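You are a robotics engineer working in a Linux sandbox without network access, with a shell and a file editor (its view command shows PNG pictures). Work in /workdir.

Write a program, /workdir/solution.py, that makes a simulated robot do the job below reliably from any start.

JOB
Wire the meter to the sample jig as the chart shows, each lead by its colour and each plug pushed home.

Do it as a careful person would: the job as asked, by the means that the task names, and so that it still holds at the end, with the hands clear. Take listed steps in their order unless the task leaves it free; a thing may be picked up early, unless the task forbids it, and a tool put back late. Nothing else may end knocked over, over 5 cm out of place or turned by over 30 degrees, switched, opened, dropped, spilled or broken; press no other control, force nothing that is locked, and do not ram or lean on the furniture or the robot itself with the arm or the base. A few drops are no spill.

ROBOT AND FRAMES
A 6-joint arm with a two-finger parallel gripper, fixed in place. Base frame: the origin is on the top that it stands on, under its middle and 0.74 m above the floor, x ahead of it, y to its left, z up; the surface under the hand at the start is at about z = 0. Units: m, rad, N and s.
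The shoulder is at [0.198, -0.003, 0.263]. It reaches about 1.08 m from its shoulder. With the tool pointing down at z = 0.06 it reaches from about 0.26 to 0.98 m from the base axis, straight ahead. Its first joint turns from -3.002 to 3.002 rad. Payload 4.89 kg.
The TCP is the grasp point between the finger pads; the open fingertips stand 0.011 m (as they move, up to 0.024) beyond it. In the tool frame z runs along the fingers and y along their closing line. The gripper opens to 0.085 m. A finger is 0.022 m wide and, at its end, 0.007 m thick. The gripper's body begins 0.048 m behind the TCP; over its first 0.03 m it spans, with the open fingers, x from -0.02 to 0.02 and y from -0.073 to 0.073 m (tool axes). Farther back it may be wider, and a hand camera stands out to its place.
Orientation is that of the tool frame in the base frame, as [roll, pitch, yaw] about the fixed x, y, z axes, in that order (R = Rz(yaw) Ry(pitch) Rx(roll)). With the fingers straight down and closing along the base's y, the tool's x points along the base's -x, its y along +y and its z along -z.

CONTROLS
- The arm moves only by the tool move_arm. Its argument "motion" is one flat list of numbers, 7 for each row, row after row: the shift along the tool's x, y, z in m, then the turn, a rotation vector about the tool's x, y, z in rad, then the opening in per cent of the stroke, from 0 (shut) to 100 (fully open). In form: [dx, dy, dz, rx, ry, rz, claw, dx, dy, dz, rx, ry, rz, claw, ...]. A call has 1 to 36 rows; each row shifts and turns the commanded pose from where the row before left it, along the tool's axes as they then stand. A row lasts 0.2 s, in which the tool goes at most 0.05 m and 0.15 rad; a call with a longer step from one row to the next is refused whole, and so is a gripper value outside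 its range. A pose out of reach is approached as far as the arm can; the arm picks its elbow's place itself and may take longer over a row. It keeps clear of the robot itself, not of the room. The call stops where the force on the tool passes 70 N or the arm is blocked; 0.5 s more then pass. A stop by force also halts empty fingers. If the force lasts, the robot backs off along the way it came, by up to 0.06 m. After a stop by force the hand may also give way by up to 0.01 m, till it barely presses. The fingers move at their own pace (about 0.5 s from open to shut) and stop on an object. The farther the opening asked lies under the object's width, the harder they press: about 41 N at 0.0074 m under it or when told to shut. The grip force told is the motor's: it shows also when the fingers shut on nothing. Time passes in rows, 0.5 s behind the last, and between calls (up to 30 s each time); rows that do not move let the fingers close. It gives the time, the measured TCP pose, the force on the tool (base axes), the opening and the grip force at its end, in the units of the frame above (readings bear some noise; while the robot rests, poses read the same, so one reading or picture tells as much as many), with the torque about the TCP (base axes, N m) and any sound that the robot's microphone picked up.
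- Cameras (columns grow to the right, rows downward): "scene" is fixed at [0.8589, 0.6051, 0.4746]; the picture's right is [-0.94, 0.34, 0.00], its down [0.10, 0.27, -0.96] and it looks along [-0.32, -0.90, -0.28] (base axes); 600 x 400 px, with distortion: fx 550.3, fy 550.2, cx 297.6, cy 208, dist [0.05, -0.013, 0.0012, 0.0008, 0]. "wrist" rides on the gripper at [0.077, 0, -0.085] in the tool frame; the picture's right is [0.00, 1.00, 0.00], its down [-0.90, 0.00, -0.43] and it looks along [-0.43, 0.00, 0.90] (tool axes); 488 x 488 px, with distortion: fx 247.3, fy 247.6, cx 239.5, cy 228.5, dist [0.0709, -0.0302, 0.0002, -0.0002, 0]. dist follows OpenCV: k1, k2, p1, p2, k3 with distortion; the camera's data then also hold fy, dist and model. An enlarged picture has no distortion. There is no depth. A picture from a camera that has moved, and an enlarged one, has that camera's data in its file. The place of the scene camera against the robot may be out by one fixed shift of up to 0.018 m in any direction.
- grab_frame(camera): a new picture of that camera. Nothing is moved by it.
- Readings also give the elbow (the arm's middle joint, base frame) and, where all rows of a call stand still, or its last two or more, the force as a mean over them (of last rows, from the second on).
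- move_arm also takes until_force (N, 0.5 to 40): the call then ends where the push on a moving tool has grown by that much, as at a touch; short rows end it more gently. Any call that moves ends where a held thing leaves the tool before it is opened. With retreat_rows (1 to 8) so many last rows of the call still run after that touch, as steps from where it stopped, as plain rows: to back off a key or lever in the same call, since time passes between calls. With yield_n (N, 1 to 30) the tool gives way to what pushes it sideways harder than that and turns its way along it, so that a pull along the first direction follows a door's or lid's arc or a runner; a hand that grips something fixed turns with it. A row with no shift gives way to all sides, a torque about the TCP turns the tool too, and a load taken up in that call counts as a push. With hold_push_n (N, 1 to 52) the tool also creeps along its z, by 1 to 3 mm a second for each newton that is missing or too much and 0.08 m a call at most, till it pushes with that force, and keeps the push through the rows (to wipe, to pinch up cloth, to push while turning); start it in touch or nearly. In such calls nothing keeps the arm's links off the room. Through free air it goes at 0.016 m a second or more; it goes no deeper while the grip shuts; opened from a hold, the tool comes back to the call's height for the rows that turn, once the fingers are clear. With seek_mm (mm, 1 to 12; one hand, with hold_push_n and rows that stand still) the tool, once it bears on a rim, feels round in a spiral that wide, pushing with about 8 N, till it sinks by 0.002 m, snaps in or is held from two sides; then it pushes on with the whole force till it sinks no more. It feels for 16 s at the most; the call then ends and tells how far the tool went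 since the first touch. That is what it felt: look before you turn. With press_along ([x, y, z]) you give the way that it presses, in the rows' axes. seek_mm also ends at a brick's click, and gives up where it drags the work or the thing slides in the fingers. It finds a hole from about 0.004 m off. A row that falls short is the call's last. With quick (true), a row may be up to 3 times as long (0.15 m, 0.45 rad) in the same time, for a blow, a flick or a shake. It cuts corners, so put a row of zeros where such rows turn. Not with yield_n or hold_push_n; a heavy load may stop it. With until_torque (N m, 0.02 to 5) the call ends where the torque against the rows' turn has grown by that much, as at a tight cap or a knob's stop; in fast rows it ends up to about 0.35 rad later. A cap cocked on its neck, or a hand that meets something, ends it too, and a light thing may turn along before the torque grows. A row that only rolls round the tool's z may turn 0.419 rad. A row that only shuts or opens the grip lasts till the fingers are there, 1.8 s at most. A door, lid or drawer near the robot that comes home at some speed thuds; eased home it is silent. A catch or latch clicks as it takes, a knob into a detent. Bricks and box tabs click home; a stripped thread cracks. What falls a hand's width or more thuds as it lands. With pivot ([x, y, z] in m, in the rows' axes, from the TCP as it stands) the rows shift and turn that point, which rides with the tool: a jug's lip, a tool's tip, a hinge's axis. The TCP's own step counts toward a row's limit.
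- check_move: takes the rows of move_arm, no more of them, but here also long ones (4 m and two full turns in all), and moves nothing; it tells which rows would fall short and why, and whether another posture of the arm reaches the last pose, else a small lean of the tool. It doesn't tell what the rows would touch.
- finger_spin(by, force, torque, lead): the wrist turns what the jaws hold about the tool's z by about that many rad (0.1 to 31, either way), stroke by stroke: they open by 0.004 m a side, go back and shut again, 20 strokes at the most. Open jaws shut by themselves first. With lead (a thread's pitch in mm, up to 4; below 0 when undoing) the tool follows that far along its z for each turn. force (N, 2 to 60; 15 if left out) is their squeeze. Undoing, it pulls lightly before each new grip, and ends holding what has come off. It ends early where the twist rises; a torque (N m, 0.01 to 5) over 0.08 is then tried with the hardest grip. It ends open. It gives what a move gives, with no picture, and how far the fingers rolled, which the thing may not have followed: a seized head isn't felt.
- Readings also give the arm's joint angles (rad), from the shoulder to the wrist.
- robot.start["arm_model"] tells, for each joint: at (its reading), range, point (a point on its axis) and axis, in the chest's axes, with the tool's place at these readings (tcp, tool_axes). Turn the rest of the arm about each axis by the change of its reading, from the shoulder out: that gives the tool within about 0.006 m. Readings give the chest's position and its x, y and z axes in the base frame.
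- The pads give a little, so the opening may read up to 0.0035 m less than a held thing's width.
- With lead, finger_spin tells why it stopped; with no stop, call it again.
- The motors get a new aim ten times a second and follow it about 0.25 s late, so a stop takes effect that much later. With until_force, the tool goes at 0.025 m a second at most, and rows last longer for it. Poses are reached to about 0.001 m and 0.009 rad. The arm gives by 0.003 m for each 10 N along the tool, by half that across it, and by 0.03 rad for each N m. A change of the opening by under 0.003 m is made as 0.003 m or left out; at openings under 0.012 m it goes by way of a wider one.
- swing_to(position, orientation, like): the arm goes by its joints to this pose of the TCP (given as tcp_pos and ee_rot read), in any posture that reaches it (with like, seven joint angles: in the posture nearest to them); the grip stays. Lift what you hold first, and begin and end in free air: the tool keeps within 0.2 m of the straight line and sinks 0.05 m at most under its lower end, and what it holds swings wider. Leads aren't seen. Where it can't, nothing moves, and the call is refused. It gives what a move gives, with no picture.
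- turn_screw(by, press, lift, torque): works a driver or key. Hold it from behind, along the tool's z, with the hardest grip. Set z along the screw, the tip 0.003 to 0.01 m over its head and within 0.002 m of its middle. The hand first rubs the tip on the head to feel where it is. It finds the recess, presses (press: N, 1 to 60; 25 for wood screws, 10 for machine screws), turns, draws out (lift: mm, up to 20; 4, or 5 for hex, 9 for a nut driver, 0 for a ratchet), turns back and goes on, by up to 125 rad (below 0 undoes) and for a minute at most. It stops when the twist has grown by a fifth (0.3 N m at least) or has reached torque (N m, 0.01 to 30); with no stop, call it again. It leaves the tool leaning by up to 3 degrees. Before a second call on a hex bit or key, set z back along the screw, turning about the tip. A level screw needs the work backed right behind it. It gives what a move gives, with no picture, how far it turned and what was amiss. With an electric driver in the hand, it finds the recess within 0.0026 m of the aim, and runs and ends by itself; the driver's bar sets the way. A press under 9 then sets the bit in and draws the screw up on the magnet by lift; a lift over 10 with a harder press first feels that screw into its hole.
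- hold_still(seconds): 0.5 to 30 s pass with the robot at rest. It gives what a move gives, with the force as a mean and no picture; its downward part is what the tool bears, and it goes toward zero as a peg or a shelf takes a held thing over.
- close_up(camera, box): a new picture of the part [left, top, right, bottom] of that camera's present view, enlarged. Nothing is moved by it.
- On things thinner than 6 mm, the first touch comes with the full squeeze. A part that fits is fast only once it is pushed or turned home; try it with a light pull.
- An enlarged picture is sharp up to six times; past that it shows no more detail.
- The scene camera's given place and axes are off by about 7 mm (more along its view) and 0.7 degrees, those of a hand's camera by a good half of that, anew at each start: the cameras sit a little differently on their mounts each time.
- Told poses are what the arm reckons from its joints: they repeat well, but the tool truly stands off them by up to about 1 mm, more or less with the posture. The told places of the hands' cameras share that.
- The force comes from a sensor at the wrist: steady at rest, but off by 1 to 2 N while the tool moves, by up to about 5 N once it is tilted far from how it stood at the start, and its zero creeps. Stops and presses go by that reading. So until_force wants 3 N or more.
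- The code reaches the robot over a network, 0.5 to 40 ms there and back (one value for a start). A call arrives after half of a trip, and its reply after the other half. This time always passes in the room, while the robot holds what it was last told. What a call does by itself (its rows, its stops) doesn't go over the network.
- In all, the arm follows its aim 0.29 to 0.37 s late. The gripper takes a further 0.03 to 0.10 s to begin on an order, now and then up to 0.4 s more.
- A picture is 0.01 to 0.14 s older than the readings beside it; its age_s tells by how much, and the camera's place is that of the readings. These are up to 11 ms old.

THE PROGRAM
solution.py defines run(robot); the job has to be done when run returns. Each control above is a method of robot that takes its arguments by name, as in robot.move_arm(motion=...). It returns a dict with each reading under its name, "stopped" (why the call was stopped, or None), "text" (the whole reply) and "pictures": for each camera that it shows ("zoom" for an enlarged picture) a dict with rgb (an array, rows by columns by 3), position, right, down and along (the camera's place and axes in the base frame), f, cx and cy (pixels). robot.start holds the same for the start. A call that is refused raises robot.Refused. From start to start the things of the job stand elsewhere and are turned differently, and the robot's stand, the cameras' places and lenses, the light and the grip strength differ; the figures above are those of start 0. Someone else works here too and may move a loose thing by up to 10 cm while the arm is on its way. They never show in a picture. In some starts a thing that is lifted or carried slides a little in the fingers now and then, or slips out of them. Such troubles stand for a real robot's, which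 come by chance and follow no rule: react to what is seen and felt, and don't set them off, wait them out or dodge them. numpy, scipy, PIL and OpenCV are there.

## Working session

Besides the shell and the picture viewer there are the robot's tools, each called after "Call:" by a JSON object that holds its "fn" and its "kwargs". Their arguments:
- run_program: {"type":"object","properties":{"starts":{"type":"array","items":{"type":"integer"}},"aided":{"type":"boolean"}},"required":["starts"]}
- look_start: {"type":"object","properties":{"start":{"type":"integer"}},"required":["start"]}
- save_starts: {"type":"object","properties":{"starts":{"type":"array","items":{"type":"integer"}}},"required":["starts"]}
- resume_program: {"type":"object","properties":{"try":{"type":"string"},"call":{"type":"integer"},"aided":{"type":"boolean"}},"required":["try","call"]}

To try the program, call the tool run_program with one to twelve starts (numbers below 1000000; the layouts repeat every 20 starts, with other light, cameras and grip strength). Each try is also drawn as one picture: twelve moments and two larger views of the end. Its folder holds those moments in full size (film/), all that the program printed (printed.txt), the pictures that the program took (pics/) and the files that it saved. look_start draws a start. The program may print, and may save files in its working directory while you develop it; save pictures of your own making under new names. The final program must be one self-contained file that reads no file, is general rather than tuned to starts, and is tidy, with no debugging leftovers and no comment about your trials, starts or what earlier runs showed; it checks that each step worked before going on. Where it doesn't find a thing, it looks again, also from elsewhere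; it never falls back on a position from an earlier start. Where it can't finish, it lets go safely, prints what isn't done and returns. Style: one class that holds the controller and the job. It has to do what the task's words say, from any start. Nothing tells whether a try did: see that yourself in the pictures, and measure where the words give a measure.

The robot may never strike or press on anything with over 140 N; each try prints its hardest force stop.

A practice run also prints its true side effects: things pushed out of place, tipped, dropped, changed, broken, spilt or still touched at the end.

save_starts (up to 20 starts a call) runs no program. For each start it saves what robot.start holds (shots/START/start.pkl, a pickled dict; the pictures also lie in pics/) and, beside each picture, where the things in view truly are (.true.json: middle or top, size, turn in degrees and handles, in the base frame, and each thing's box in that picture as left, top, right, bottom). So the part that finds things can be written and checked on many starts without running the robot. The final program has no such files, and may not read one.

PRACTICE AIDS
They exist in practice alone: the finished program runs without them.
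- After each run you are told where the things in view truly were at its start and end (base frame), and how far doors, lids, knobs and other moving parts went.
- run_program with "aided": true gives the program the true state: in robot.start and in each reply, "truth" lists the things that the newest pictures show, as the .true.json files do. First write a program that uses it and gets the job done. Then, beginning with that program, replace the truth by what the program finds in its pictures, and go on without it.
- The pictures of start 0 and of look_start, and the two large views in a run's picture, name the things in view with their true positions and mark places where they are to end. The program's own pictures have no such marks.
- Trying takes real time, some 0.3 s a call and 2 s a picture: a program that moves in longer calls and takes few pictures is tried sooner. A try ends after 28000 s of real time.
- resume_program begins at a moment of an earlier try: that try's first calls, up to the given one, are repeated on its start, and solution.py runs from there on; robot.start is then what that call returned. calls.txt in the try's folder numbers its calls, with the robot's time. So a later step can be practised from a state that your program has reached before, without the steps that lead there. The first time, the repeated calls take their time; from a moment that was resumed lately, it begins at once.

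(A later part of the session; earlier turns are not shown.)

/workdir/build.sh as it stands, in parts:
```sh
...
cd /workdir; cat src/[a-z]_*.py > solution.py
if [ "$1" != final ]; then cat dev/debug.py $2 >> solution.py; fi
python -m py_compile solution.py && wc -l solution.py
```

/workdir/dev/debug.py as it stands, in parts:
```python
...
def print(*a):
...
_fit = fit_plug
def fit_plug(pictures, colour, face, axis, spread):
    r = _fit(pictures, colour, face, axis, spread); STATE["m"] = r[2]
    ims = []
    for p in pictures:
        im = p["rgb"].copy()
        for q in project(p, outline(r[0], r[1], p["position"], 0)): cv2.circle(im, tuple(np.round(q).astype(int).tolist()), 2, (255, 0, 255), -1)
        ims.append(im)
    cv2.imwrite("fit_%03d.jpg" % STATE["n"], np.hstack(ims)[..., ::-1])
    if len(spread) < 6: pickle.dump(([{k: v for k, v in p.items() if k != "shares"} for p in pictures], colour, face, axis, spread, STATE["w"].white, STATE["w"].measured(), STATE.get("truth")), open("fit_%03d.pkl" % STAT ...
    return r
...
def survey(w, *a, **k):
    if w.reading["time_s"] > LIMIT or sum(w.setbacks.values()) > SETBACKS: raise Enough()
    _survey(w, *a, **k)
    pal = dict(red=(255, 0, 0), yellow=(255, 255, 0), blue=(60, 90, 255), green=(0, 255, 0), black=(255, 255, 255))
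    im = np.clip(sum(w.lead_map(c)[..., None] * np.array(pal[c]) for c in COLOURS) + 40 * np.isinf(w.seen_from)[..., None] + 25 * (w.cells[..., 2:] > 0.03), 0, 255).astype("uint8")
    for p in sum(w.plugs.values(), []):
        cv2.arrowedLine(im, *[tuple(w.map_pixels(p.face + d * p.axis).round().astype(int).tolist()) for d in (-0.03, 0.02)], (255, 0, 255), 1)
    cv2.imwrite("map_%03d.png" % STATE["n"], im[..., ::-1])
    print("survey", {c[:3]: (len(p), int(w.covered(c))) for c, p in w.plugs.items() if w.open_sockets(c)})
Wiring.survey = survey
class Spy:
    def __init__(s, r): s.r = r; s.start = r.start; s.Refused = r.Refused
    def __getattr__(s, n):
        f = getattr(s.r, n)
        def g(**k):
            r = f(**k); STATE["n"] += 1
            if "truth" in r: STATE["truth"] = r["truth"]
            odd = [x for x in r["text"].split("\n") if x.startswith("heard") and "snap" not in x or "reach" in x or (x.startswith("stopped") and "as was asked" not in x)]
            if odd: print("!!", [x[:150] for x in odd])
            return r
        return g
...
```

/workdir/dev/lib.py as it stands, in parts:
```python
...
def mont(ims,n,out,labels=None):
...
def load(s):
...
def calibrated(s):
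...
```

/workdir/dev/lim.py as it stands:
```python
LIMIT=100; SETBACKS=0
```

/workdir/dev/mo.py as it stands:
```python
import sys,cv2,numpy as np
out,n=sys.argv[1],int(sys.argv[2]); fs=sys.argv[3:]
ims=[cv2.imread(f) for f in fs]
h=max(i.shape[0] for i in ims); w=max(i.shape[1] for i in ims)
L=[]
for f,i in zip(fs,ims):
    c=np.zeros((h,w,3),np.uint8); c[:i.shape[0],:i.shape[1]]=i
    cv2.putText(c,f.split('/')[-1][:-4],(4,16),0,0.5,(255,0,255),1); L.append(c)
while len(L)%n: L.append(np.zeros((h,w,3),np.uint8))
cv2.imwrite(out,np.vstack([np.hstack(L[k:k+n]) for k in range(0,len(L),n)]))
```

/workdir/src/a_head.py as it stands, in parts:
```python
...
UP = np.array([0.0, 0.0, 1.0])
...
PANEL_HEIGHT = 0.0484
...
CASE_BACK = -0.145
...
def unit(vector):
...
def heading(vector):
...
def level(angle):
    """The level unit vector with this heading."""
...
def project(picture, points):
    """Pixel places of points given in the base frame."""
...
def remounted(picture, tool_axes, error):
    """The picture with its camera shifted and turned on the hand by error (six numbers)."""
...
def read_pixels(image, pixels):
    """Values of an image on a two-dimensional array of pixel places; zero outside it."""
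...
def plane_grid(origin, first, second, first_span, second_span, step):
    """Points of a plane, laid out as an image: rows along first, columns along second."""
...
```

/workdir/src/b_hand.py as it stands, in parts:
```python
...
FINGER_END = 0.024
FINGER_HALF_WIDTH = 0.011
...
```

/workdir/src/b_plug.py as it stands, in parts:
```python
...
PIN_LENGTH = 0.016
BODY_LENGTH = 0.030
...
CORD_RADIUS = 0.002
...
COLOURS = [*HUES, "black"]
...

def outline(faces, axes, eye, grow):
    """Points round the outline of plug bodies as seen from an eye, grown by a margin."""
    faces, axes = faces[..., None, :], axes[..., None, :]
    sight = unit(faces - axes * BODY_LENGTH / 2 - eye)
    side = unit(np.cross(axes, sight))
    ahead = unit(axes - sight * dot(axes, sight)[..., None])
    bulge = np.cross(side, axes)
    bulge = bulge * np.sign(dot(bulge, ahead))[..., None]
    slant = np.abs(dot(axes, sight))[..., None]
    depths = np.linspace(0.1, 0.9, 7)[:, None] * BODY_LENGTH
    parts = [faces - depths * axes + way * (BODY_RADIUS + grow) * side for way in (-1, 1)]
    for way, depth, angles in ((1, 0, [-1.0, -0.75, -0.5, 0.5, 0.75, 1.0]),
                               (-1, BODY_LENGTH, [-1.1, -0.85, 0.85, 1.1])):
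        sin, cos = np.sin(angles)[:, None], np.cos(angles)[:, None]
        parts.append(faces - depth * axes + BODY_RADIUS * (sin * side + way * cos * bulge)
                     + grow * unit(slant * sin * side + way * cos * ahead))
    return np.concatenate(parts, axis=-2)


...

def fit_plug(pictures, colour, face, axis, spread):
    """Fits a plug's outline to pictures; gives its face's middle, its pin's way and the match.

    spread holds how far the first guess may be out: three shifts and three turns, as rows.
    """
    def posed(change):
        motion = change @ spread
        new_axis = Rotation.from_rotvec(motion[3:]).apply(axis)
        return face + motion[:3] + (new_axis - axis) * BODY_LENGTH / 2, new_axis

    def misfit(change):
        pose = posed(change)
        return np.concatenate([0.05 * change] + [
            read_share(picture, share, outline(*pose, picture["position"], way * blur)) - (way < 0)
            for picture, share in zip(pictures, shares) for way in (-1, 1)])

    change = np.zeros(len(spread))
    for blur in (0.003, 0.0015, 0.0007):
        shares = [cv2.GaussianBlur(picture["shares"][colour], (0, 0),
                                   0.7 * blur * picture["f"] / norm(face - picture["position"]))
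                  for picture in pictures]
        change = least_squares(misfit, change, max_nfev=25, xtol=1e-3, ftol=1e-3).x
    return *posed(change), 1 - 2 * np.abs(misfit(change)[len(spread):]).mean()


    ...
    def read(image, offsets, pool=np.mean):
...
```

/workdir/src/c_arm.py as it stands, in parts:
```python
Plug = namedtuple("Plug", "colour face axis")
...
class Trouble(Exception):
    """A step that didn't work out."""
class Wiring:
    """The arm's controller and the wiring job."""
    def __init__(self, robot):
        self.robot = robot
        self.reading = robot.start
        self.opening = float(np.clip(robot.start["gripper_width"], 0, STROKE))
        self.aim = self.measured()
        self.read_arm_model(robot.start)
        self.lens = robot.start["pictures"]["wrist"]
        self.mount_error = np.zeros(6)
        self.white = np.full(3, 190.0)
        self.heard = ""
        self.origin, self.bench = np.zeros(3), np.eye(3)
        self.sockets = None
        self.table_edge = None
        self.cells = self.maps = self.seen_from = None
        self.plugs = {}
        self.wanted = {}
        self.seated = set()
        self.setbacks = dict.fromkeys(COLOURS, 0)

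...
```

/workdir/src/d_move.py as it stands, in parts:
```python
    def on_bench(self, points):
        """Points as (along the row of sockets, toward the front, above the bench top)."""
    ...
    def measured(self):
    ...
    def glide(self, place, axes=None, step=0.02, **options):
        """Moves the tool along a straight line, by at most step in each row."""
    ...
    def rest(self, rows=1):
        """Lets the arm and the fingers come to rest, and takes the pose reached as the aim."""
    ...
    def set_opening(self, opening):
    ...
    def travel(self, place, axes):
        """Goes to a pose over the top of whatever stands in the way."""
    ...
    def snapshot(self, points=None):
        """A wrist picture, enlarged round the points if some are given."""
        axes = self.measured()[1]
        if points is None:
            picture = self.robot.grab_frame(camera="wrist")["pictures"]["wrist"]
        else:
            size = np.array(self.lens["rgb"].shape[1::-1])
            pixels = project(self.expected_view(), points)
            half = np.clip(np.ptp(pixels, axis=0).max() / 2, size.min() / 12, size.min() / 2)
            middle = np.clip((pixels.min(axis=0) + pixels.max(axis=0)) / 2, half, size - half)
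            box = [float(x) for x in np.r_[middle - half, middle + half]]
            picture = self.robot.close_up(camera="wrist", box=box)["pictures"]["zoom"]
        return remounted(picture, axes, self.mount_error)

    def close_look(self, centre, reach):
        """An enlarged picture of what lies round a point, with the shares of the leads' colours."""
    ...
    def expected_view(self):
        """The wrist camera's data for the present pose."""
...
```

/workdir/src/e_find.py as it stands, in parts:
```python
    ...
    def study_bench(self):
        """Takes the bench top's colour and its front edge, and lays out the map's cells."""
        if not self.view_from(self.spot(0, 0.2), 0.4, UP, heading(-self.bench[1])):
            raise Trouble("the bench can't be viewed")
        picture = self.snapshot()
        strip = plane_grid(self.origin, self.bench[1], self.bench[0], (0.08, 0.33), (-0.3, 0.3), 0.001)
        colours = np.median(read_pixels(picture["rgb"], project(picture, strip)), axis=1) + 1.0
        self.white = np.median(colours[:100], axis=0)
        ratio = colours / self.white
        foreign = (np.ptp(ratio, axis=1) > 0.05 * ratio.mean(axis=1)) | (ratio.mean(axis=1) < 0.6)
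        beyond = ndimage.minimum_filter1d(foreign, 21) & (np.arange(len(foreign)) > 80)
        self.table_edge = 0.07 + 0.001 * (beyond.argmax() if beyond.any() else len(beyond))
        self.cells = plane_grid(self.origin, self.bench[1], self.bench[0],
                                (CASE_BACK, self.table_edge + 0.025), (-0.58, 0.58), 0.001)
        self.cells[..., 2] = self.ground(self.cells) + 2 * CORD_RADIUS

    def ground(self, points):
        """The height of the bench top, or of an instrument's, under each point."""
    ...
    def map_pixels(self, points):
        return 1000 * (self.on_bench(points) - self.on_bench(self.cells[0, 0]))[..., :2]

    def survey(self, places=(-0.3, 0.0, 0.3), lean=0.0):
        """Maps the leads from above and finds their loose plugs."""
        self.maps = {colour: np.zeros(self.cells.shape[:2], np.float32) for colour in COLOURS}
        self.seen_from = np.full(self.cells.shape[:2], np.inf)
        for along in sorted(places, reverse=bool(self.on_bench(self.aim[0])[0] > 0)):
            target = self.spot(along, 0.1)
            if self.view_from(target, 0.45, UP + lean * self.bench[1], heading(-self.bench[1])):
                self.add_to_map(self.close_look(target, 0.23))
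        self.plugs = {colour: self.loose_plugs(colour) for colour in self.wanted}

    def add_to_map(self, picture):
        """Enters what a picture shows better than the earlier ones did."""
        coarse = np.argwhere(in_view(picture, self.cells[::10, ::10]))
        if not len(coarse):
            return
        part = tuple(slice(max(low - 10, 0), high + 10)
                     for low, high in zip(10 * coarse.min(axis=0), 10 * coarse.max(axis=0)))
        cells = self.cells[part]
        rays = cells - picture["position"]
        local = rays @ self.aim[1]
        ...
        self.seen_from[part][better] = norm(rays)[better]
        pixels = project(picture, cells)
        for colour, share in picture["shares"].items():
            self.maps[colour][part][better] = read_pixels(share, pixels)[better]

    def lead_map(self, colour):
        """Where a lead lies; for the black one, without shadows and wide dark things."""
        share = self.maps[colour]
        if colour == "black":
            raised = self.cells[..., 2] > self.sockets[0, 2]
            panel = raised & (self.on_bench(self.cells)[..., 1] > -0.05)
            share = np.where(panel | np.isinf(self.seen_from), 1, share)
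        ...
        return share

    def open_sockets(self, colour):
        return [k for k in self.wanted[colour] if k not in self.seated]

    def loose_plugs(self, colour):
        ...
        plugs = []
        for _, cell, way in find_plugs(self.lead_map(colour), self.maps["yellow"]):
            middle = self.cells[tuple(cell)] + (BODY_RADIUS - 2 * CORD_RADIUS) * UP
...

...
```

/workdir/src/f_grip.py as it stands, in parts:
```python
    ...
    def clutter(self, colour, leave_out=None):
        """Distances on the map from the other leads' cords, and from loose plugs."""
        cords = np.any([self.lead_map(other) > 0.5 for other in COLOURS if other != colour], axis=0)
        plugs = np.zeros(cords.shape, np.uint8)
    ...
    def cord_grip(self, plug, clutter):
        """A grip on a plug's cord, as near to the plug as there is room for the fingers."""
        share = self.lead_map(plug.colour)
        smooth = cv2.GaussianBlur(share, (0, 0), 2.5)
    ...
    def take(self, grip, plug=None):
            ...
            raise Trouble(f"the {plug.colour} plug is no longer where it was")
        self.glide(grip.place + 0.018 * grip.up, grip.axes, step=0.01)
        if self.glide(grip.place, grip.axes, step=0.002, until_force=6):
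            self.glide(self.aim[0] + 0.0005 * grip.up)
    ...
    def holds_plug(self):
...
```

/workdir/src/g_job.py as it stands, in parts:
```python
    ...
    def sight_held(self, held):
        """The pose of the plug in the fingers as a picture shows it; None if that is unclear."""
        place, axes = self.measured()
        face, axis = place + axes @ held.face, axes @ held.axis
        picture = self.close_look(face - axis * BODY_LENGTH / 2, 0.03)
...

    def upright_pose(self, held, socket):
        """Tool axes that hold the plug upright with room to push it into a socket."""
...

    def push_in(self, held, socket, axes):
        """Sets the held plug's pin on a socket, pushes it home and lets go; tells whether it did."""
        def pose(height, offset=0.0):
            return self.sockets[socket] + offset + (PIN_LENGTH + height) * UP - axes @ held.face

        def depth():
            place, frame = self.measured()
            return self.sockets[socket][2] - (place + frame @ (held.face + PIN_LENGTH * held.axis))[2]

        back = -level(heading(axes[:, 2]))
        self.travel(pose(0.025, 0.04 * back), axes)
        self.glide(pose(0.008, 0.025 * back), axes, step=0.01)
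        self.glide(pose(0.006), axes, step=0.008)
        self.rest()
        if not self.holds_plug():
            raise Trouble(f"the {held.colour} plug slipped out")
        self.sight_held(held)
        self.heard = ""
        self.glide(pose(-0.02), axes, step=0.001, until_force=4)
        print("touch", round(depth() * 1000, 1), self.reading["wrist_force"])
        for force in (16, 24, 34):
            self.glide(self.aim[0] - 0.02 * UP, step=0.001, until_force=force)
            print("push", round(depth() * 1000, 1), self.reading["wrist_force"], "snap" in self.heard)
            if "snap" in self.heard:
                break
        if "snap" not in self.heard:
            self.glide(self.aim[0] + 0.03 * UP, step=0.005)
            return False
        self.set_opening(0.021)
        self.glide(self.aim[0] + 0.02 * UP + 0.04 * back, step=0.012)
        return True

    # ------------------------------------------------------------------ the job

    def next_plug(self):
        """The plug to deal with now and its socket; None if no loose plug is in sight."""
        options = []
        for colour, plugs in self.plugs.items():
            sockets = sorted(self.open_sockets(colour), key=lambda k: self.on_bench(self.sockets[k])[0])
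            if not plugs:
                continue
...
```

Call:
{"fn": "run_program", "kwargs": {"starts": [9,5,13,17]}}

```text
start 9: the program ran to its end; ended at 123 s after 86 calls; force stops 0; side effects: none; picture: runs/010_start9/film.png
truly, at the start (base frame, m): red lead middle [0.548, -0.559, 0.003]; red plug middle [0.558, -0.827, 0.007], turned -7.0 degrees; red plug middle [0.539, -0.292, 0.007], turned -133.0 degrees; yellow lead middle [0.528, -0.488, 0.003]; yellow plug middle [0.527, -0.756, 0.006], turned -1.0 degrees; yellow plug middle [0.527, -0.22, 0.006], turned -179.0 degrees; blue lead middle [0.466, -0.565, 0.003]; blue plug middle [0.467, -0.833, 0.006], turned 0.0 degrees; blue plug middle [0.464, -0.297, 0.006], turned -179.0 degrees; black lead middle [0.436, -0.457, 0.003]; black plug middle [0.436, -0.725, 0.007], turned -173.0 degrees; black plug middle [0.436, -0.189, 0.007], turned -177.0 degrees; green lead middle [0.41, -0.556, 0.003]; green plug middle [0.414, -0.824, 0.007], turned -176.0 degrees; green plug middle [0.405, -0.288, 0.007], turned -38.0 degrees; wiring chart middle [0.011, -0.489, 0.133], turned 99.0 degrees
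truly, at the end (base frame, m): red lead middle [0.548, -0.559, 0.003]; red plug middle [0.558, -0.827, 0.007], turned -18.0 degrees; red plug middle [0.539, -0.292, 0.007], turned -135.0 degrees; yellow lead middle [0.355, -0.549, 0.082]; yellow plug middle [0.483, -0.727, 0.007], turned -160.0 degrees; yellow plug middle [0.33, -0.395, 0.062], turned 10.0 degrees; blue lead middle [0.466, -0.565, 0.003]; blue plug middle [0.467, -0.833, 0.006], turned 0.0 degrees; blue plug middle [0.464, -0.297, 0.006], turned -179.0 degrees; black lead middle [0.435, -0.458, 0.003]; black plug middle [0.436, -0.726, 0.007], turned -167.0 degrees; black plug middle [0.436, -0.19, 0.007], turned -165.0 degrees; green lead middle [0.41, -0.556, 0.003]; green plug middle [0.414, -0.824, 0.007], turned -176.0 degrees; green plug middle [0.405, -0.288, 0.007], turned -38.0 degrees
seated 1 real 193 {'red': 0, 'yellow': 0, 'blue': 0, 'green': 0, 'black': 0}

start 5: the program ran to its end; ended at 163 s after 92 calls; force stops 0; side effects: none; picture: runs/010_start5/film.png
truly, at the start (base frame, m): red lead middle [0.517, -0.543, 0.003]; red plug middle [0.524, -0.811, 0.007], turned -1.0 degrees; red plug middle [0.51, -0.275, 0.007], turned -169.0 degrees; yellow lead middle [0.554, -0.509, 0.003]; yellow plug middle [0.555, -0.777, 0.006], turned 0.0 degrees; yellow plug middle [0.553, -0.241, 0.006], turned -179.0 degrees; blue lead middle [0.536, -0.415, 0.003]; blue plug middle [0.583, -0.675, 0.006], turned 25.0 degrees; blue plug middle [0.528, -0.148, 0.007], turned -179.0 degrees; black lead middle [0.489, -0.423, 0.003]; black plug middle [0.486, -0.691, 0.007], turned -173.0 degrees; black plug middle [0.492, -0.155, 0.007], turned -177.0 degrees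; green lead middle [0.456, -0.512, 0.003]; green plug middle [0.427, -0.778, 0.007], turned 168.0 degrees; green plug middle [0.473, -0.244, 0.007], turned -19.0 degrees; wiring chart middle [0.066, -0.542, 0.133], turned 92.0 degrees
truly, at the end (base frame, m): red lead middle [0.517, -0.543, 0.003]; red plug middle [0.524, -0.811, 0.007], turned -5.0 degrees; red plug middle [0.511, -0.275, 0.007], turned -2.0 degrees; yellow lead middle [0.555, -0.509, 0.003]; yellow plug middle [0.556, -0.777, 0.007], turned -3.0 degrees; yellow plug middle [0.554, -0.241, 0.007], turned -173.0 degrees; blue lead middle [0.536, -0.415, 0.003]; blue plug middle [0.583, -0.675, 0.006], turned 25.0 degrees; blue plug middle [0.528, -0.148, 0.007], turned -179.0 degrees; black lead middle [0.58, -0.38, 0.002]; black plug middle [0.595, -0.537, 0.007], turned 98.0 degrees; black plug middle [0.502, -0.167, 0.007], turned -14.0 degrees; green lead middle [0.455, -0.512, 0.003]; green plug middle [0.427, -0.778, 0.007], turned -147.0 degrees; green plug middle [0.473, -0.244, 0.007], turned 179.0 degrees
seated 0 real 308 {'red': 0, 'yellow': 0, 'blue': 0, 'green': 0, 'black': 1}

start 13: the program ran to its end; ended at 108 s after 76 calls; force stops 0; side effects: none; picture: runs/010_start13/film.png
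truly, at the start (base frame, m): red lead middle [0.518, -0.498, 0.003]; red plug middle [0.523, -0.766, 0.007], turned -7.0 degrees; red plug middle [0.513, -0.23, 0.007], turned -114.0 degrees; yellow lead middle [0.485, -0.412, 0.003]; yellow plug middle [0.492, -0.68, 0.006], turned 1.0 degrees; yellow plug middle [0.477, -0.144, 0.006], turned -178.0 degrees; blue lead middle [0.435, -0.413, 0.003]; blue plug middle [0.433, -0.681, 0.006], turned -1.0 degrees; blue plug middle [0.435, -0.145, 0.006], turned -180.0 degrees; black lead middle [0.374, -0.506, 0.003]; black plug middle [0.363, -0.774, 0.007], turned -176.0 degrees; black plug middle [0.386, -0.239, 0.007], turned -180.0 degrees; green lead middle [0.35, -0.431, 0.003]; green plug middle [0.331, -0.699, 0.007], turned 179.0 degrees; green plug middle [0.367, -0.164, 0.007], turned -43.0 degrees; wiring chart middle [0.013, -0.493, 0.133], turned 95.0 degrees
truly, at the end (base frame, m): red lead middle [0.518, -0.498, 0.003]; red plug middle [0.523, -0.766, 0.007], turned -7.0 degrees; red plug middle [0.513, -0.23, 0.007], turned -114.0 degrees; yellow lead middle [0.485, -0.412, 0.003]; yellow plug middle [0.492, -0.68, 0.006], turned 1.0 degrees; yellow plug middle [0.477, -0.144, 0.006], turned -178.0 degrees; blue lead middle [0.435, -0.413, 0.003]; blue plug middle [0.433, -0.681, 0.006], turned -1.0 degrees; blue plug middle [0.435, -0.145, 0.006], turned -180.0 degrees; black lead middle [0.32, -0.483, 0.056]; black plug middle [0.28, -0.505, 0.062], turned 180.0 degrees; black plug middle [0.366, -0.278, 0.007], turned 179.0 degrees; green lead middle [0.35, -0.431, 0.003]; green plug middle [0.367, -0.164, 0.007], turned -177.0 degrees
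seated 1 real 154 {'red': 0, 'yellow': 0, 'blue': 0, 'green': 0, 'black': 1}

start 17: the program ran to its end; ended at 139 s after 95 calls; force stops 0; side effects: none; picture: runs/010_start17/film.png
truly, at the start (base frame, m): red lead middle [0.607, -0.478, 0.003]; red plug middle [0.615, -0.746, 0.007], turned -7.0 degrees; red plug middle [0.599, -0.21, 0.007], turned -114.0 degrees; yellow lead middle [0.553, -0.276, 0.003]; yellow plug middle [0.549, -0.544, 0.006], turned -1.0 degrees; yellow plug middle [0.555, -0.008, 0.006], turned 180.0 degrees; blue lead middle [0.518, -0.462, 0.003]; blue plug middle [0.504, -0.729, 0.006], turned -3.0 degrees; blue plug middle [0.531, -0.194, 0.006], turned 178.0 degrees; black lead middle [0.454, -0.427, 0.003]; black plug middle [0.412, -0.692, 0.006], turned -18.0 degrees; black plug middle [0.489, -0.162, 0.006], turned 171.0 degrees; green lead middle [0.48, -0.33, 0.003]; green plug middle [0.446, -0.596, 0.007], turned -180.0 degrees; green plug middle [0.515, -0.064, 0.007], turned -154.0 degrees; wiring chart middle [0.024, -0.435, 0.133], turned 86.0 degrees
truly, at the end (base frame, m): red lead middle [0.607, -0.478, 0.003]; red plug middle [0.615, -0.746, 0.007], turned -9.0 degrees; red plug middle [0.599, -0.21, 0.007], turned -138.0 degrees; yellow lead middle [0.397, -0.395, 0.067]; yellow plug middle [0.38, -0.545, 0.062], turned 175.0 degrees; yellow plug middle [0.38, -0.245, 0.062], turned 10.0 degrees; blue lead middle [0.518, -0.462, 0.003]; blue plug middle [0.505, -0.729, 0.007], turned -10.0 degrees; blue plug middle [0.532, -0.194, 0.007], turned -66.0 degrees; black lead middle [0.454, -0.428, 0.003]; black plug middle [0.413, -0.692, 0.007], turned -40.0 degrees; black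 plug middle [0.489, -0.162, 0.007], turned 174.0 degrees; green lead middle [0.48, -0.33, 0.003]; green plug middle [0.446, -0.596, 0.007], turned 180.0 degrees; green plug middle [0.515, -0.064, 0.007], turned -161.0 degrees; wiring chart middle [0.024, -0.435, 0.133], turned 86.0 degrees
seated 2 real 228 {'red': 0, 'yellow': 0, 'blue': 0, 'green': 0, 'black': 0}
```

```bash
cd /workdir && for s in 9 5 13 17; do echo "== $s"; grep -v "next_plug\|survey\|take" runs/010_start$s/log.txt | cut -c1-120 | head -24; done
```

```text
== 9
   53 #40 measure yellow([293 198   6] h0 p3) m0.80
   53 #40 > plug_in (yellow([293 198   6] h0 p3), grip(c0.00 [265 197  27] o19.5), 6)
   63 #46 in_hand held(yellow f=[-10.7   0.   33.1] tilt=57.8) 
   69 #50 sight_held held(yellow f=[-11.    0.   32.7] tilt=57.3) m0.47
   75 #55 sight_held held(yellow f=[-11.8   0.3  31.6] tilt=56.4) m0.53
   78 #56 touch 3.4 [0.7, -2.1, -0.7]
   82 #57 push 9.3 [0.1, -1.9, 0.9] False
   85 #58 push 16.8 [-2.5, -2.9, 2.0] True
  105 #75 measure yellow([-271  211    4] h164 p-2) m0.84
  105 #75 > pull_cord (yellow([-271  211    4] h164 p-2), grip(c0.75 [-183  180   25] o11.5))
  123 #86 ENOUGH
  123 #86 end [ 0.3303 -0.6491  0.0483  0.3304 -0.3492  0.0483] 0.191
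== 5
   56 #40 measure black([-253  106    4] h-179 p1) m0.55
   56 #40 > plug_in (black([-253  106    4] h-179 p1), grip(c0.00 [-224  106   27] o19.5), 3)
   68 #46 in_hand held(black f=[-9.8  0.  34.2] tilt=56.5) 
   74 #50 sight_held held(black f=[-11.    0.   32.5] tilt=61.2) m0.22
   80 #55 sight_held held(black f=[-11.6  -0.1  31.5] tilt=58.9) m0.19
   83 #56 touch 3.0 [1.8, -1.3, 1.1]
   86 #57 push 6.5 [2.3, 0.0, 2.2] False
   92 #58 push 18.0 [2.0, -0.5, 3.9] False
   95 #59 push 18.0 [1.2, 0.4, 6.2] False
  101 #63 sight_held held(black f=[-10.1  -0.1  34.1] tilt=63.6) m0.40
  107 #68 sight_held held(black f=[-10.8  -0.1  32.6] tilt=66.1) m0.17
  111 #69 touch 4.6 [2.5, -0.4, 2.5]
  113 #70 push 4.8 [2.0, 0.2, 2.3] False
  118 #71 push 17.8 [8.1, 2.6, 22.5] False
  121 #72 push 17.7 [1.5, -0.5, 6.7] False
  127 #76 sight_held held(black f=[-7.3 -0.1 40.2] tilt=60.8) m0.35
  133 #81 sight_held held(black f=[-8.  -0.1 39. ] tilt=60.8) m0.13
  139 #82 touch 18.0 [2.7, 0.1, 3.0]
  141 #83 push 18.3 [3.0, -0.8, 3.2] False
  144 #84 push 18.8 [2.2, -0.3, 2.6] False
  148 #85 push 18.8 [2.1, -0.4, 5.4] False
  150 #86 free_place black([-105  205    6] h180 p0) 
  150 #86 > lay_down (held(black f=[-7.3 -0.1 40.2] tilt=60.8), black([-105  205    6] h180 p0))
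  160 #90 the black plug didn't go in
== 13
   54 #40 measure black([-386   82    3] h-177 p0) m0.41
   54 #40 > plug_in (black([-386   82    3] h-177 p0), grip(c0.00 [-358   84   27] o19.5), 3)
   64 #46 in_hand held(black f=[-10.    0.   35.8] tilt=53.9) 
   71 #50 sight_held held(black f=[-10.7  -0.   33.8] tilt=53.3) m0.31
   77 #55 sight_held held(black f=[-11.4  -0.2  32.8] tilt=54.1) m0.24
   79 #56 touch -1.0 [-3.5, -0.7, -0.8]
   84 #57 push 14.1 [-3.6, -0.8, 0.2] True
  105 #74 measure black([134  85   4] h-3 p-2) m0.45
  105 #74 the black plug can't be got at
  108 #76 ENOUGH
  108 #76 end [ 0.279  -0.5502  0.048   0.279  -0.2503  0.048 ] 0.195
== 17
   51 #40 measure yellow([354 176   5] h1 p2) m0.79
   51 #40 > plug_in (yellow([354 176   5] h1 p2), grip(c0.00 [326 175  27] o19.5), 6)
   62 #46 in_hand held(yellow f=[-11.    0.   33.5] tilt=57.7) 
   68 #50 sight_held held(yellow f=[-11.3   0.2  32.5] tilt=58.2) m0.36
   74 #55 sight_held held(yellow f=[-11.9   0.2  31.5] tilt=59.6) m0.38
   77 #56 touch 4.0 [-2.3, -1.8, -1.9]
   80 #57 push 10.2 [-3.6, -2.2, 0.6] False
   84 #58 push 18.8 [-2.8, -1.4, 1.3] True
  104 #75 measure yellow([-227  173    4] h-176 p-3) m0.83
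  104 #75 > plug_in (yellow([-227  173    4] h-176 p-3), grip(c0.00 [-199  175   27] o19.5), 1)
  115 #81 in_hand held(yellow f=[-10.1   0.   34.4] tilt=51.8) 
  121 #85 sight_held held(yellow f=[-11.7   0.3  32.3] tilt=52.2) m0.35
  127 #90 sight_held held(yellow f=[-12.3   0.5  31.6] tilt=53.8) m0.70
  129 #91 touch -1.3 [-2.4, -1.4, -0.2]
  133 #92 push 8.5 [-3.6, -2.4, 0.9] False
  137 #93 push 13.4 [-1.1, -3.3, 0.2] True
  139 #95 ENOUGH
  139 #95 end [ 0.3806 -0.4988  0.0485  0.3804 -0.199   0.0485] 0.27
```

```bash
cd /workdir && cat > dev/t7.py <<'EOF'
exec(open('/workdir/dev/lib.py').read())
ims=[];lab=[]
for f in ['010_start17/fit_050','010_start17/fit_055','010_start17/fit_085','010_start17/fit_090','010_start13/fit_050','010_start13/fit_055','010_start5/fit_050','010_start5/fit_055','010_start5/fit_063','010_start5/fit_076']:
    pics,c,face,axis,sp,W,(p,R),T=pickle.load(open('runs/%s.pkl'%f,'rb')); pic=pics[0]
    print(f,(pic['position']-p)@R*1000,pic['along']@R*1000)
    # resample in a fixed tool-frame plane
    n=unit([0.8,0,0.6]); G=p+plane_grid(np.array([0,0,0.026]),-n,np.array([0,1.,0]),(-0.02,0.02),(-0.017,0.017),0.0001)@R.T
    im=read_pixels(pic['rgb'],project(pic,G)); im=(255*(im/255.)**0.6).astype('uint8'); im[::50,::3]=(255,0,255); im[::3,170]=(255,0,255); ims.append(im); lab.append(f[9:])
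mont(ims,5,'view/a.png',lab)
EOF
python dev/t7.py; python dev/mo.py view/b.png 2 $(ls runs/010_start13/pics/*wrist.png | tail -1) $(ls runs/010_start9/pics/*wrist.png | tail -1)
```

```text
010_start17/fit_050 [ 71.1687   2.0666 -85.0247] [-430.3503   -3.599   902.6475]
010_start17/fit_055 [ 70.7015   1.8528 -85.7063] [-431.8205   -2.3899  901.9905]
010_start17/fit_085 [ 70.9931   2.0691 -85.1308] [-431.0388   -2.4687  902.3773]
010_start17/fit_090 [ 70.6822   1.5543 -85.5812] [-431.3972   -2.9673  902.2125]
010_start13/fit_050 [ 77.1124   2.3128 -84.0918] [-425.7212    0.4737  904.8966]
010_start13/fit_055 [ 75.9536   2.1212 -84.5669] [-427.5805    0.1157  903.9635]
010_start5/fit_050 [ 77.6998  -2.2987 -86.5774] [-427.198     5.1667  904.1333]
010_start5/fit_055 [ 76.7493  -2.3783 -87.2319] [-426.9658    4.4422  904.3087]
010_start5/fit_063 [ 77.4955  -2.5393 -86.6762] [-426.8726    4.0733  904.368 ]
010_start5/fit_076 [ 77.5418  -2.4076 -86.4609] [-427.0216    4.5941  904.3217]
```

View /workdir/view/a.png

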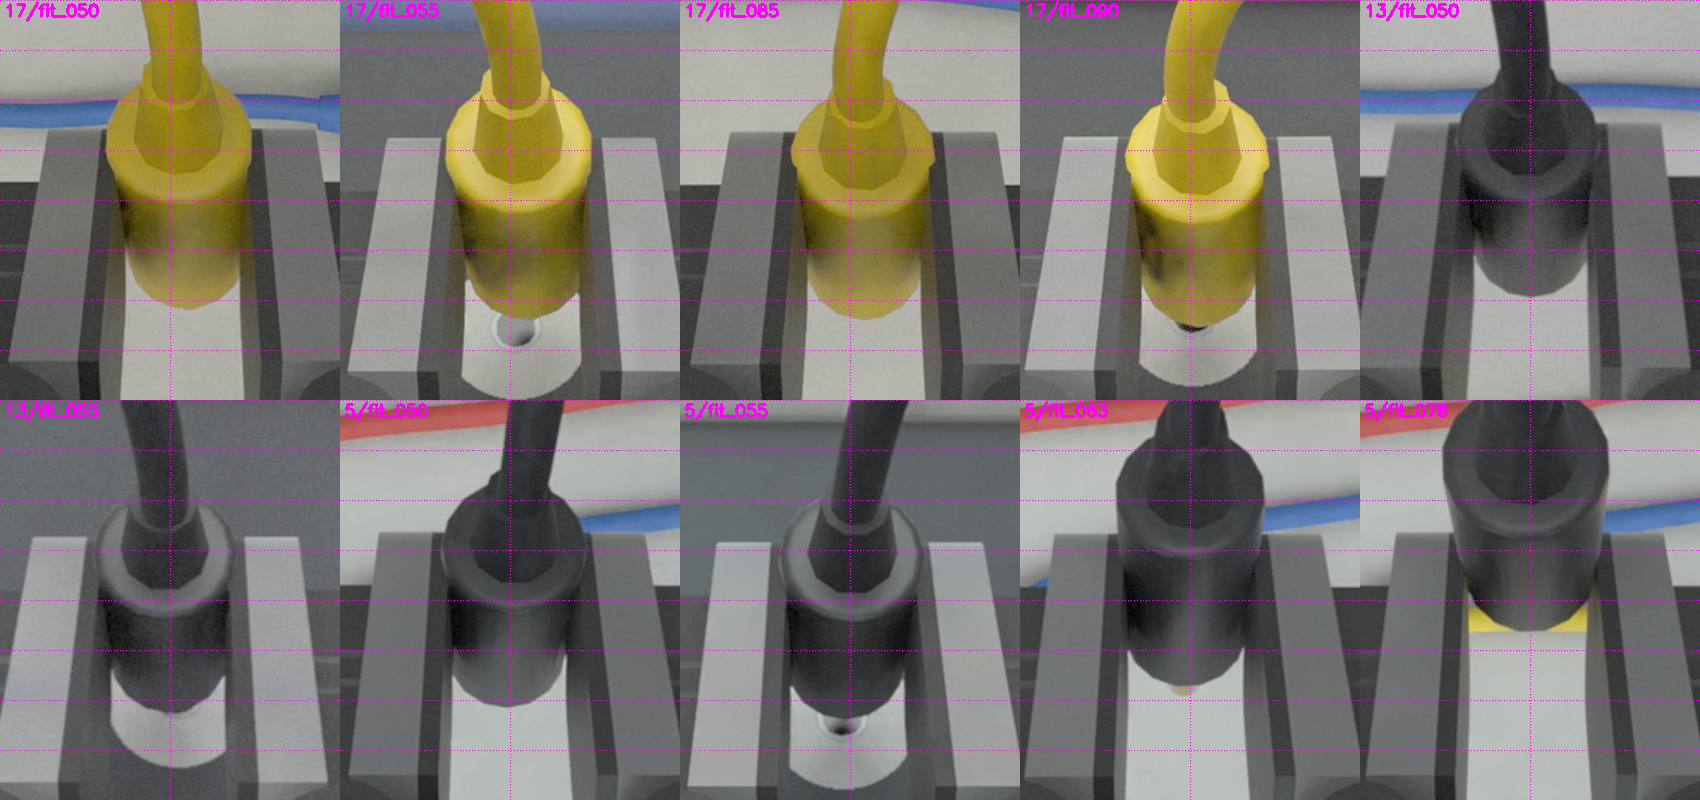

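View /workdir/view/b.png

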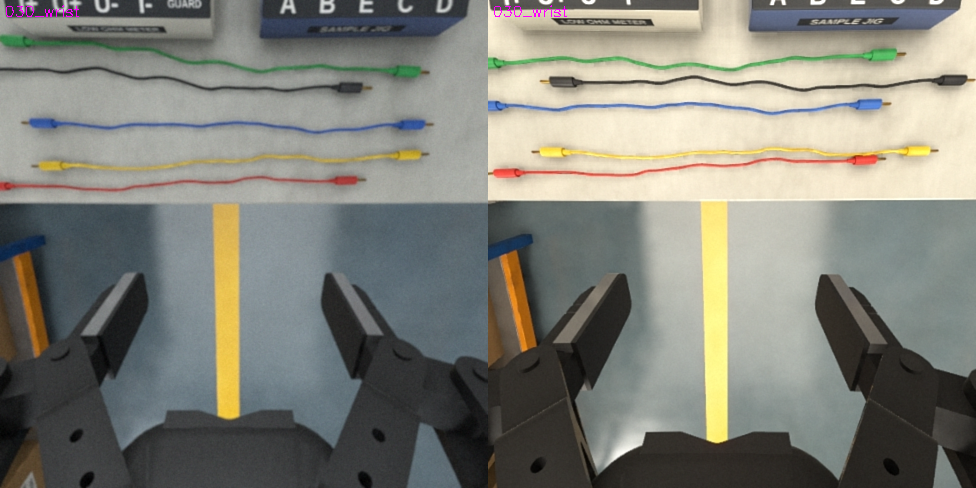

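```bash
cd /workdir && cat > dev/t8.py <<'EOF'
exec(open('/workdir/dev/lib.py').read())
for s in range(20):
    D=calibrated(s); o,B=D['origin']*1,D['bench']; o[2]=D['S'][0,2]-PANEL_HEIGHT; pic=D['map'][1][1]
    strip=plane_grid(o,B[1],B[0],(0.1,0.29),(-0.25,0.25),0.001)
    c=read_pixels(pic['rgb'],project(pic,strip))+1.0
    warm=np.log(c[...,0]/c[...,2]); prof=np.median(warm,axis=1)
    step=np.array([np.median(prof[k-15:k])-np.median(prof[k:k+15]) for k in range(15,len(prof)-15)])
    k=np.flatnonzero(step>0.8*step.max()).mean()
    print(s,'%.3f %.2f'%(0.115+k*0.001,step.max()),end='; ')
EOF
python dev/t8.py
```

```text
0 0.256 0.19; 1 0.268 0.14; 2 0.269 0.18; 3 0.240 0.13; 4 0.269 0.14; 5 0.231 0.13; 6 0.249 0.15; 7 0.183 0.17; 8 0.191 0.21; 9 0.208 0.16; 10 0.269 0.13; 11 0.259 0.13; 12 0.202 0.29; 13 0.269 0.14; 14 0.183 0.19; 15 0.184 0.19; 16 0.258 0.13; 17 0.178 0.18; 18 0.269 0.14; 19 0.219 0.17; 
```

```bash
cd /workdir && python - <<'EOF'
def sub(p,pairs):
    p='/workdir/'+p; s=open(p).read()
    for a,b in pairs:
        if isinstance(a,tuple):
            i=s.index(a[0]); j=s.index(a[1],i) if a[1] else len(s); s=s[:i]+b+s[j:]
        else:
            assert a in s,(p,a); s=s.replace(a,b)
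    open(p,'w').write(s)
import inspect
open('/workdir/dev/ed.py','w').write('''def sub(p,pairs):
    p='/workdir/'+p; s=open(p).read()
    for a,b in pairs:
        if isinstance(a,tuple):
            i=s.index(a[0]); j=s.index(a[1],i) if a[1] else len(s); s=s[:i]+b+s[j:]
        else:
            assert a in s,(p,a); s=s.replace(a,b)
    open(p,'w').write(s)
''')
sub('src/e_find.py',[(('        colours = np.median(read_pixels','        self.cells = plane_grid'),'''        colours = read_pixels(picture["rgb"], project(picture, strip)) + 1.0
        self.white = np.median(colours[:100], axis=(0, 1))
        ratio = colours / self.white
        bare = (np.ptp(ratio, axis=2) < 0.06 * ratio.mean(axis=2)) & (ratio.mean(axis=2) > 0.6)
        self.table_edge = 0.08 + 0.001 * np.cumsum(bare.mean(axis=1) - 0.25).argmax()
'''),
('''        self.cells[..., 2] = self.ground(self.cells) + 2 * CORD_RADIUS
''','''        self.cells[..., 2] = self.ground(self.cells) + 2 * CORD_RADIUS
        self.cell_places = self.on_bench(self.cells)
'''),
('''        self.maps = {colour: np.zeros(self.cells.shape[:2], np.float32) for colour in COLOURS}
''','''        self.maps = {name: np.zeros(self.cells.shape[:2], np.float32) for name in COLOURS + ["dark"]}
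'''),
(('        for colour, share in picture["shares"].items():','    def open_sockets'),'''        for colour, share in picture["shares"].items():
            self.maps["dark" if colour == "black" else colour][part][better] = read_pixels(share, pixels)[better]
        panel = (self.cell_places[..., 2] > PANEL_HEIGHT) & (self.cell_places[..., 1] > -0.05)
        self.maps["black"] = narrow_parts(np.where(panel | np.isinf(self.seen_from), 1, self.maps["dark"]))

'''),
('self.lead_map(colour)','self.maps[colour]'),
('self.on_bench(self.cells[0, 0])','self.cell_places[0, 0]'),
])
sub('src/f_grip.py',[('self.lead_map(other)','self.maps[other]'),('self.lead_map(plug.colour)','self.maps[plug.colour]'),('self.on_bench(self.cells)','self.cell_places'),
('''        if self.glide(grip.place, grip.axes, step=0.002, until_force=6):''','''        if self.glide(grip.place - self.sag, grip.axes, step=0.002, until_force=6):'''),
('''        self.glide(grip.place + 0.018 * grip.up, grip.axes, step=0.01)''','''        self.glide(grip.place - self.sag + 0.018 * grip.up, grip.axes, step=0.01)'''),
('''        place, axes = self.measured()
        held = ''','''        place, axes = self.hand()
        held = '''),
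])
sub('src/c_arm.py',[('self.cells = self.maps','self.cells = self.cell_places = self.maps'),('''        self.white =''','''        self.sag = np.zeros(3)
        self.white =''')])
sub('src/d_move.py',[('''        return remounted(picture, axes, self.mount_error)

    def close_look''','''        picture = remounted(picture, axes, self.mount_error)
        self.sag = picture["position"] - self.expected_view()["position"]
        return picture

    def hand(self):
        """The tool's pose by the last picture's reckoning, which differs a little with the posture."""
        place, axes = self.measured()
        return place + self.sag, axes

    def close_look''')])
sub('src/b_plug.py',[('def outline(faces, axes, eye, grow):','''def narrow_parts(share):
    """What stands out of a millimetre map as narrow things: no shadows, no wide surfaces."""
    shade = cv2.morphologyEx(share, cv2.MORPH_OPEN, np.ones((23, 23)))
    return np.minimum(1.2 * (share - shade) / np.maximum(1 - shade, 0.4), 1)


def outline(faces, axes, eye, grow, sides=True):'''),
('''    depths = np.linspace(0.1, 0.9, 7)[:, None] * BODY_LENGTH
''','''    depths = (np.linspace(0.1, 0.9, 7) if sides else np.array([0.95]))[:, None] * BODY_LENGTH
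'''),
('def fit_plug(pictures, colour, face, axis, spread):','def fit_plug(pictures, colour, face, axis, spread, sides=True):'),
('way * blur)) - (way < 0)','way * blur, sides)) - (way < 0)'),
])
sub('src/g_job.py',[(('        place, axes = self.measured()\n        face, axis = place','    def upright_pose'),'''        picture = self.close_look(self.aim[0] + self.aim[1] @ (held.face - held.axis * BODY_LENGTH / 2), 0.03)
        place, axes = self.hand()
        face, axis = place + axes @ held.face, axes @ held.axis
        normal = np.cross(axis, axes[:, 1])
        spread = np.zeros((5, 6))
        spread[:3, :3] = 0.001 * axes[:, 1], 0.002 * axis, 0.003 * normal
        spread[3:, 3:] = 0.06 * axes[:, 1], 0.01 * normal
        face, axis, match = fit_plug([picture], held.colour, face, axis, spread, sides=False)
        return Plug(held.colour, (face - place) @ axes, axis @ axes) if match > 0.3 else None

'''),
(('    def push_in','    # ------------------------------------------------------------------ the job'),'''    def push_in(self, held, socket, axes):
        """Sets the held plug's pin into a socket, pushes it home and lets go; tells whether it did."""
        def pose(height, offset=0.0):
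            return (self.sockets[socket] + offset + height * UP - self.sag
                    - axes @ (held.face + PIN_LENGTH * held.axis))

        def depth():
            place, frame = self.hand()
            return self.sockets[socket][2] - (place + frame @ (held.face + PIN_LENGTH * held.axis))[2]

        back = -level(heading(axes[:, 2]))
        self.travel(pose(0.025, 0.04 * back), axes)
        self.glide(pose(0.008, 0.025 * back), axes, step=0.01)
        self.glide(pose(0.006), axes, step=0.008)
        self.rest()
        if not self.holds_plug():
            raise Trouble(f"the {held.colour} plug slipped out")
        seen = self.sight_held(held)
        if seen and held.colour != "black":
            held = seen
        self.heard = ""
        self.glide(pose(0.003), axes)
        self.glide(pose(-0.02), axes, step=0.0015, until_force=10)
        print("enter", round(depth() * 1000, 1), self.reading["wrist_force"], "snap" in self.heard)
        if depth() < 0.005:
            self.glide(self.aim[0] + 0.03 * UP, step=0.005)
            return False
        if "snap" not in self.heard:
            self.press_home(socket, axes, PIN_LENGTH - depth())
        self.set_opening(0.021)
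        self.glide(self.aim[0] + 0.02 * UP + 0.04 * back, step=0.012)
        return True

    def press_home(self, socket, axes, standing):
        """Presses on the shoulder of a plug that stands this high in its socket."""
        corner = axes @ [-FINGER_HALF_WIDTH, 0, FINGER_END]
        home = self.sockets[socket] + BODY_LENGTH * UP - corner - self.sag
        self.set_opening(0.019)
        self.glide(home + (standing + 0.005) * UP, axes, step=0.008)
        self.set_opening(0.0)
        width = self.reading["gripper_width"]
        for force in (28, 40):
            self.glide(home - 0.016 * UP, axes, step=0.002, until_force=force)
            print("press", force, width, self.reading["gripper_width"], round((self.measured()[0] - home)[2] * 1000, 1), self.reading["wrist_force"], "snap" in self.heard)
            if "snap" in self.heard:
                break

''')])
sub('dev/debug.py',[('w.lead_map(c)','w.maps[c]'),('def fit_plug(pictures, colour, face, axis, spread):','def fit_plug(pictures, colour, face, axis, spread, sides=True):'),('_fit(pictures, colour, face, axis, spread)','_fit(pictures, colour, face, axis, spread, sides)'),('p["position"], 0))','p["position"], 0, sides))'),
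('STATE["w"].measured()','STATE["w"].hand()'),
('class Spy:','''import zlib
_measure = Wiring.measure
def measure(w, plug):
    r = _measure(w, plug)
    d = {k: v for k, v in w.__dict__.items() if k not in ("robot", "cells", "cell_places", "seen_from", "maps", "reading")}
    d["maps"] = {k: (v * 255).astype("uint8") for k, v in w.maps.items()}; d["reading"] = {k: v for k, v in w.reading.items() if k != "pictures"}
    d["plugs"] = {c: [tuple(p) for p in P] for c, P in w.plugs.items()}; d["seen"] = r and tuple(r)
    open("state_%03d.z" % STATE["n"], "wb").write(zlib.compress(pickle.dumps(d), 1))
    return r
Wiring.measure = measure
class Spy:''')])
EOF
cat > dev/st.py <<'EOF'
import pickle,glob,zlib,sys,time
exec(''.join(open(f).read() for f in sorted(glob.glob('/workdir/src/[a-z]_*.py'))))
exec(open('/workdir/dev/lib.py').read().split('\n',2)[2])
def state(f):
    d=pickle.loads(zlib.decompress(open('/workdir/runs/'+f+'.z','rb').read())); w=Wiring.__new__(Wiring); w.__dict__.update(d)
    w.maps={k:v.astype('f')/255 for k,v in w.maps.items()}; w.plugs={c:[Plug(*p) for p in P] for c,P in w.plugs.items()}; w.seen=d['seen'] and Plug(*d['seen'])
    w.cells=plane_grid(w.origin,w.bench[1],w.bench[0],(CASE_BACK,w.table_edge+0.025),(-0.58,0.58),0.001); w.cells[...,2]=w.ground(w.cells)+2*CORD_RADIUS; w.cell_places=w.on_bench(w.cells)
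    return w
EOF
echo "LIMIT=200; SETBACKS=1" > dev/lim.py; ./build.sh dev dev/lim.py
```

```text
1237 solution.py
```

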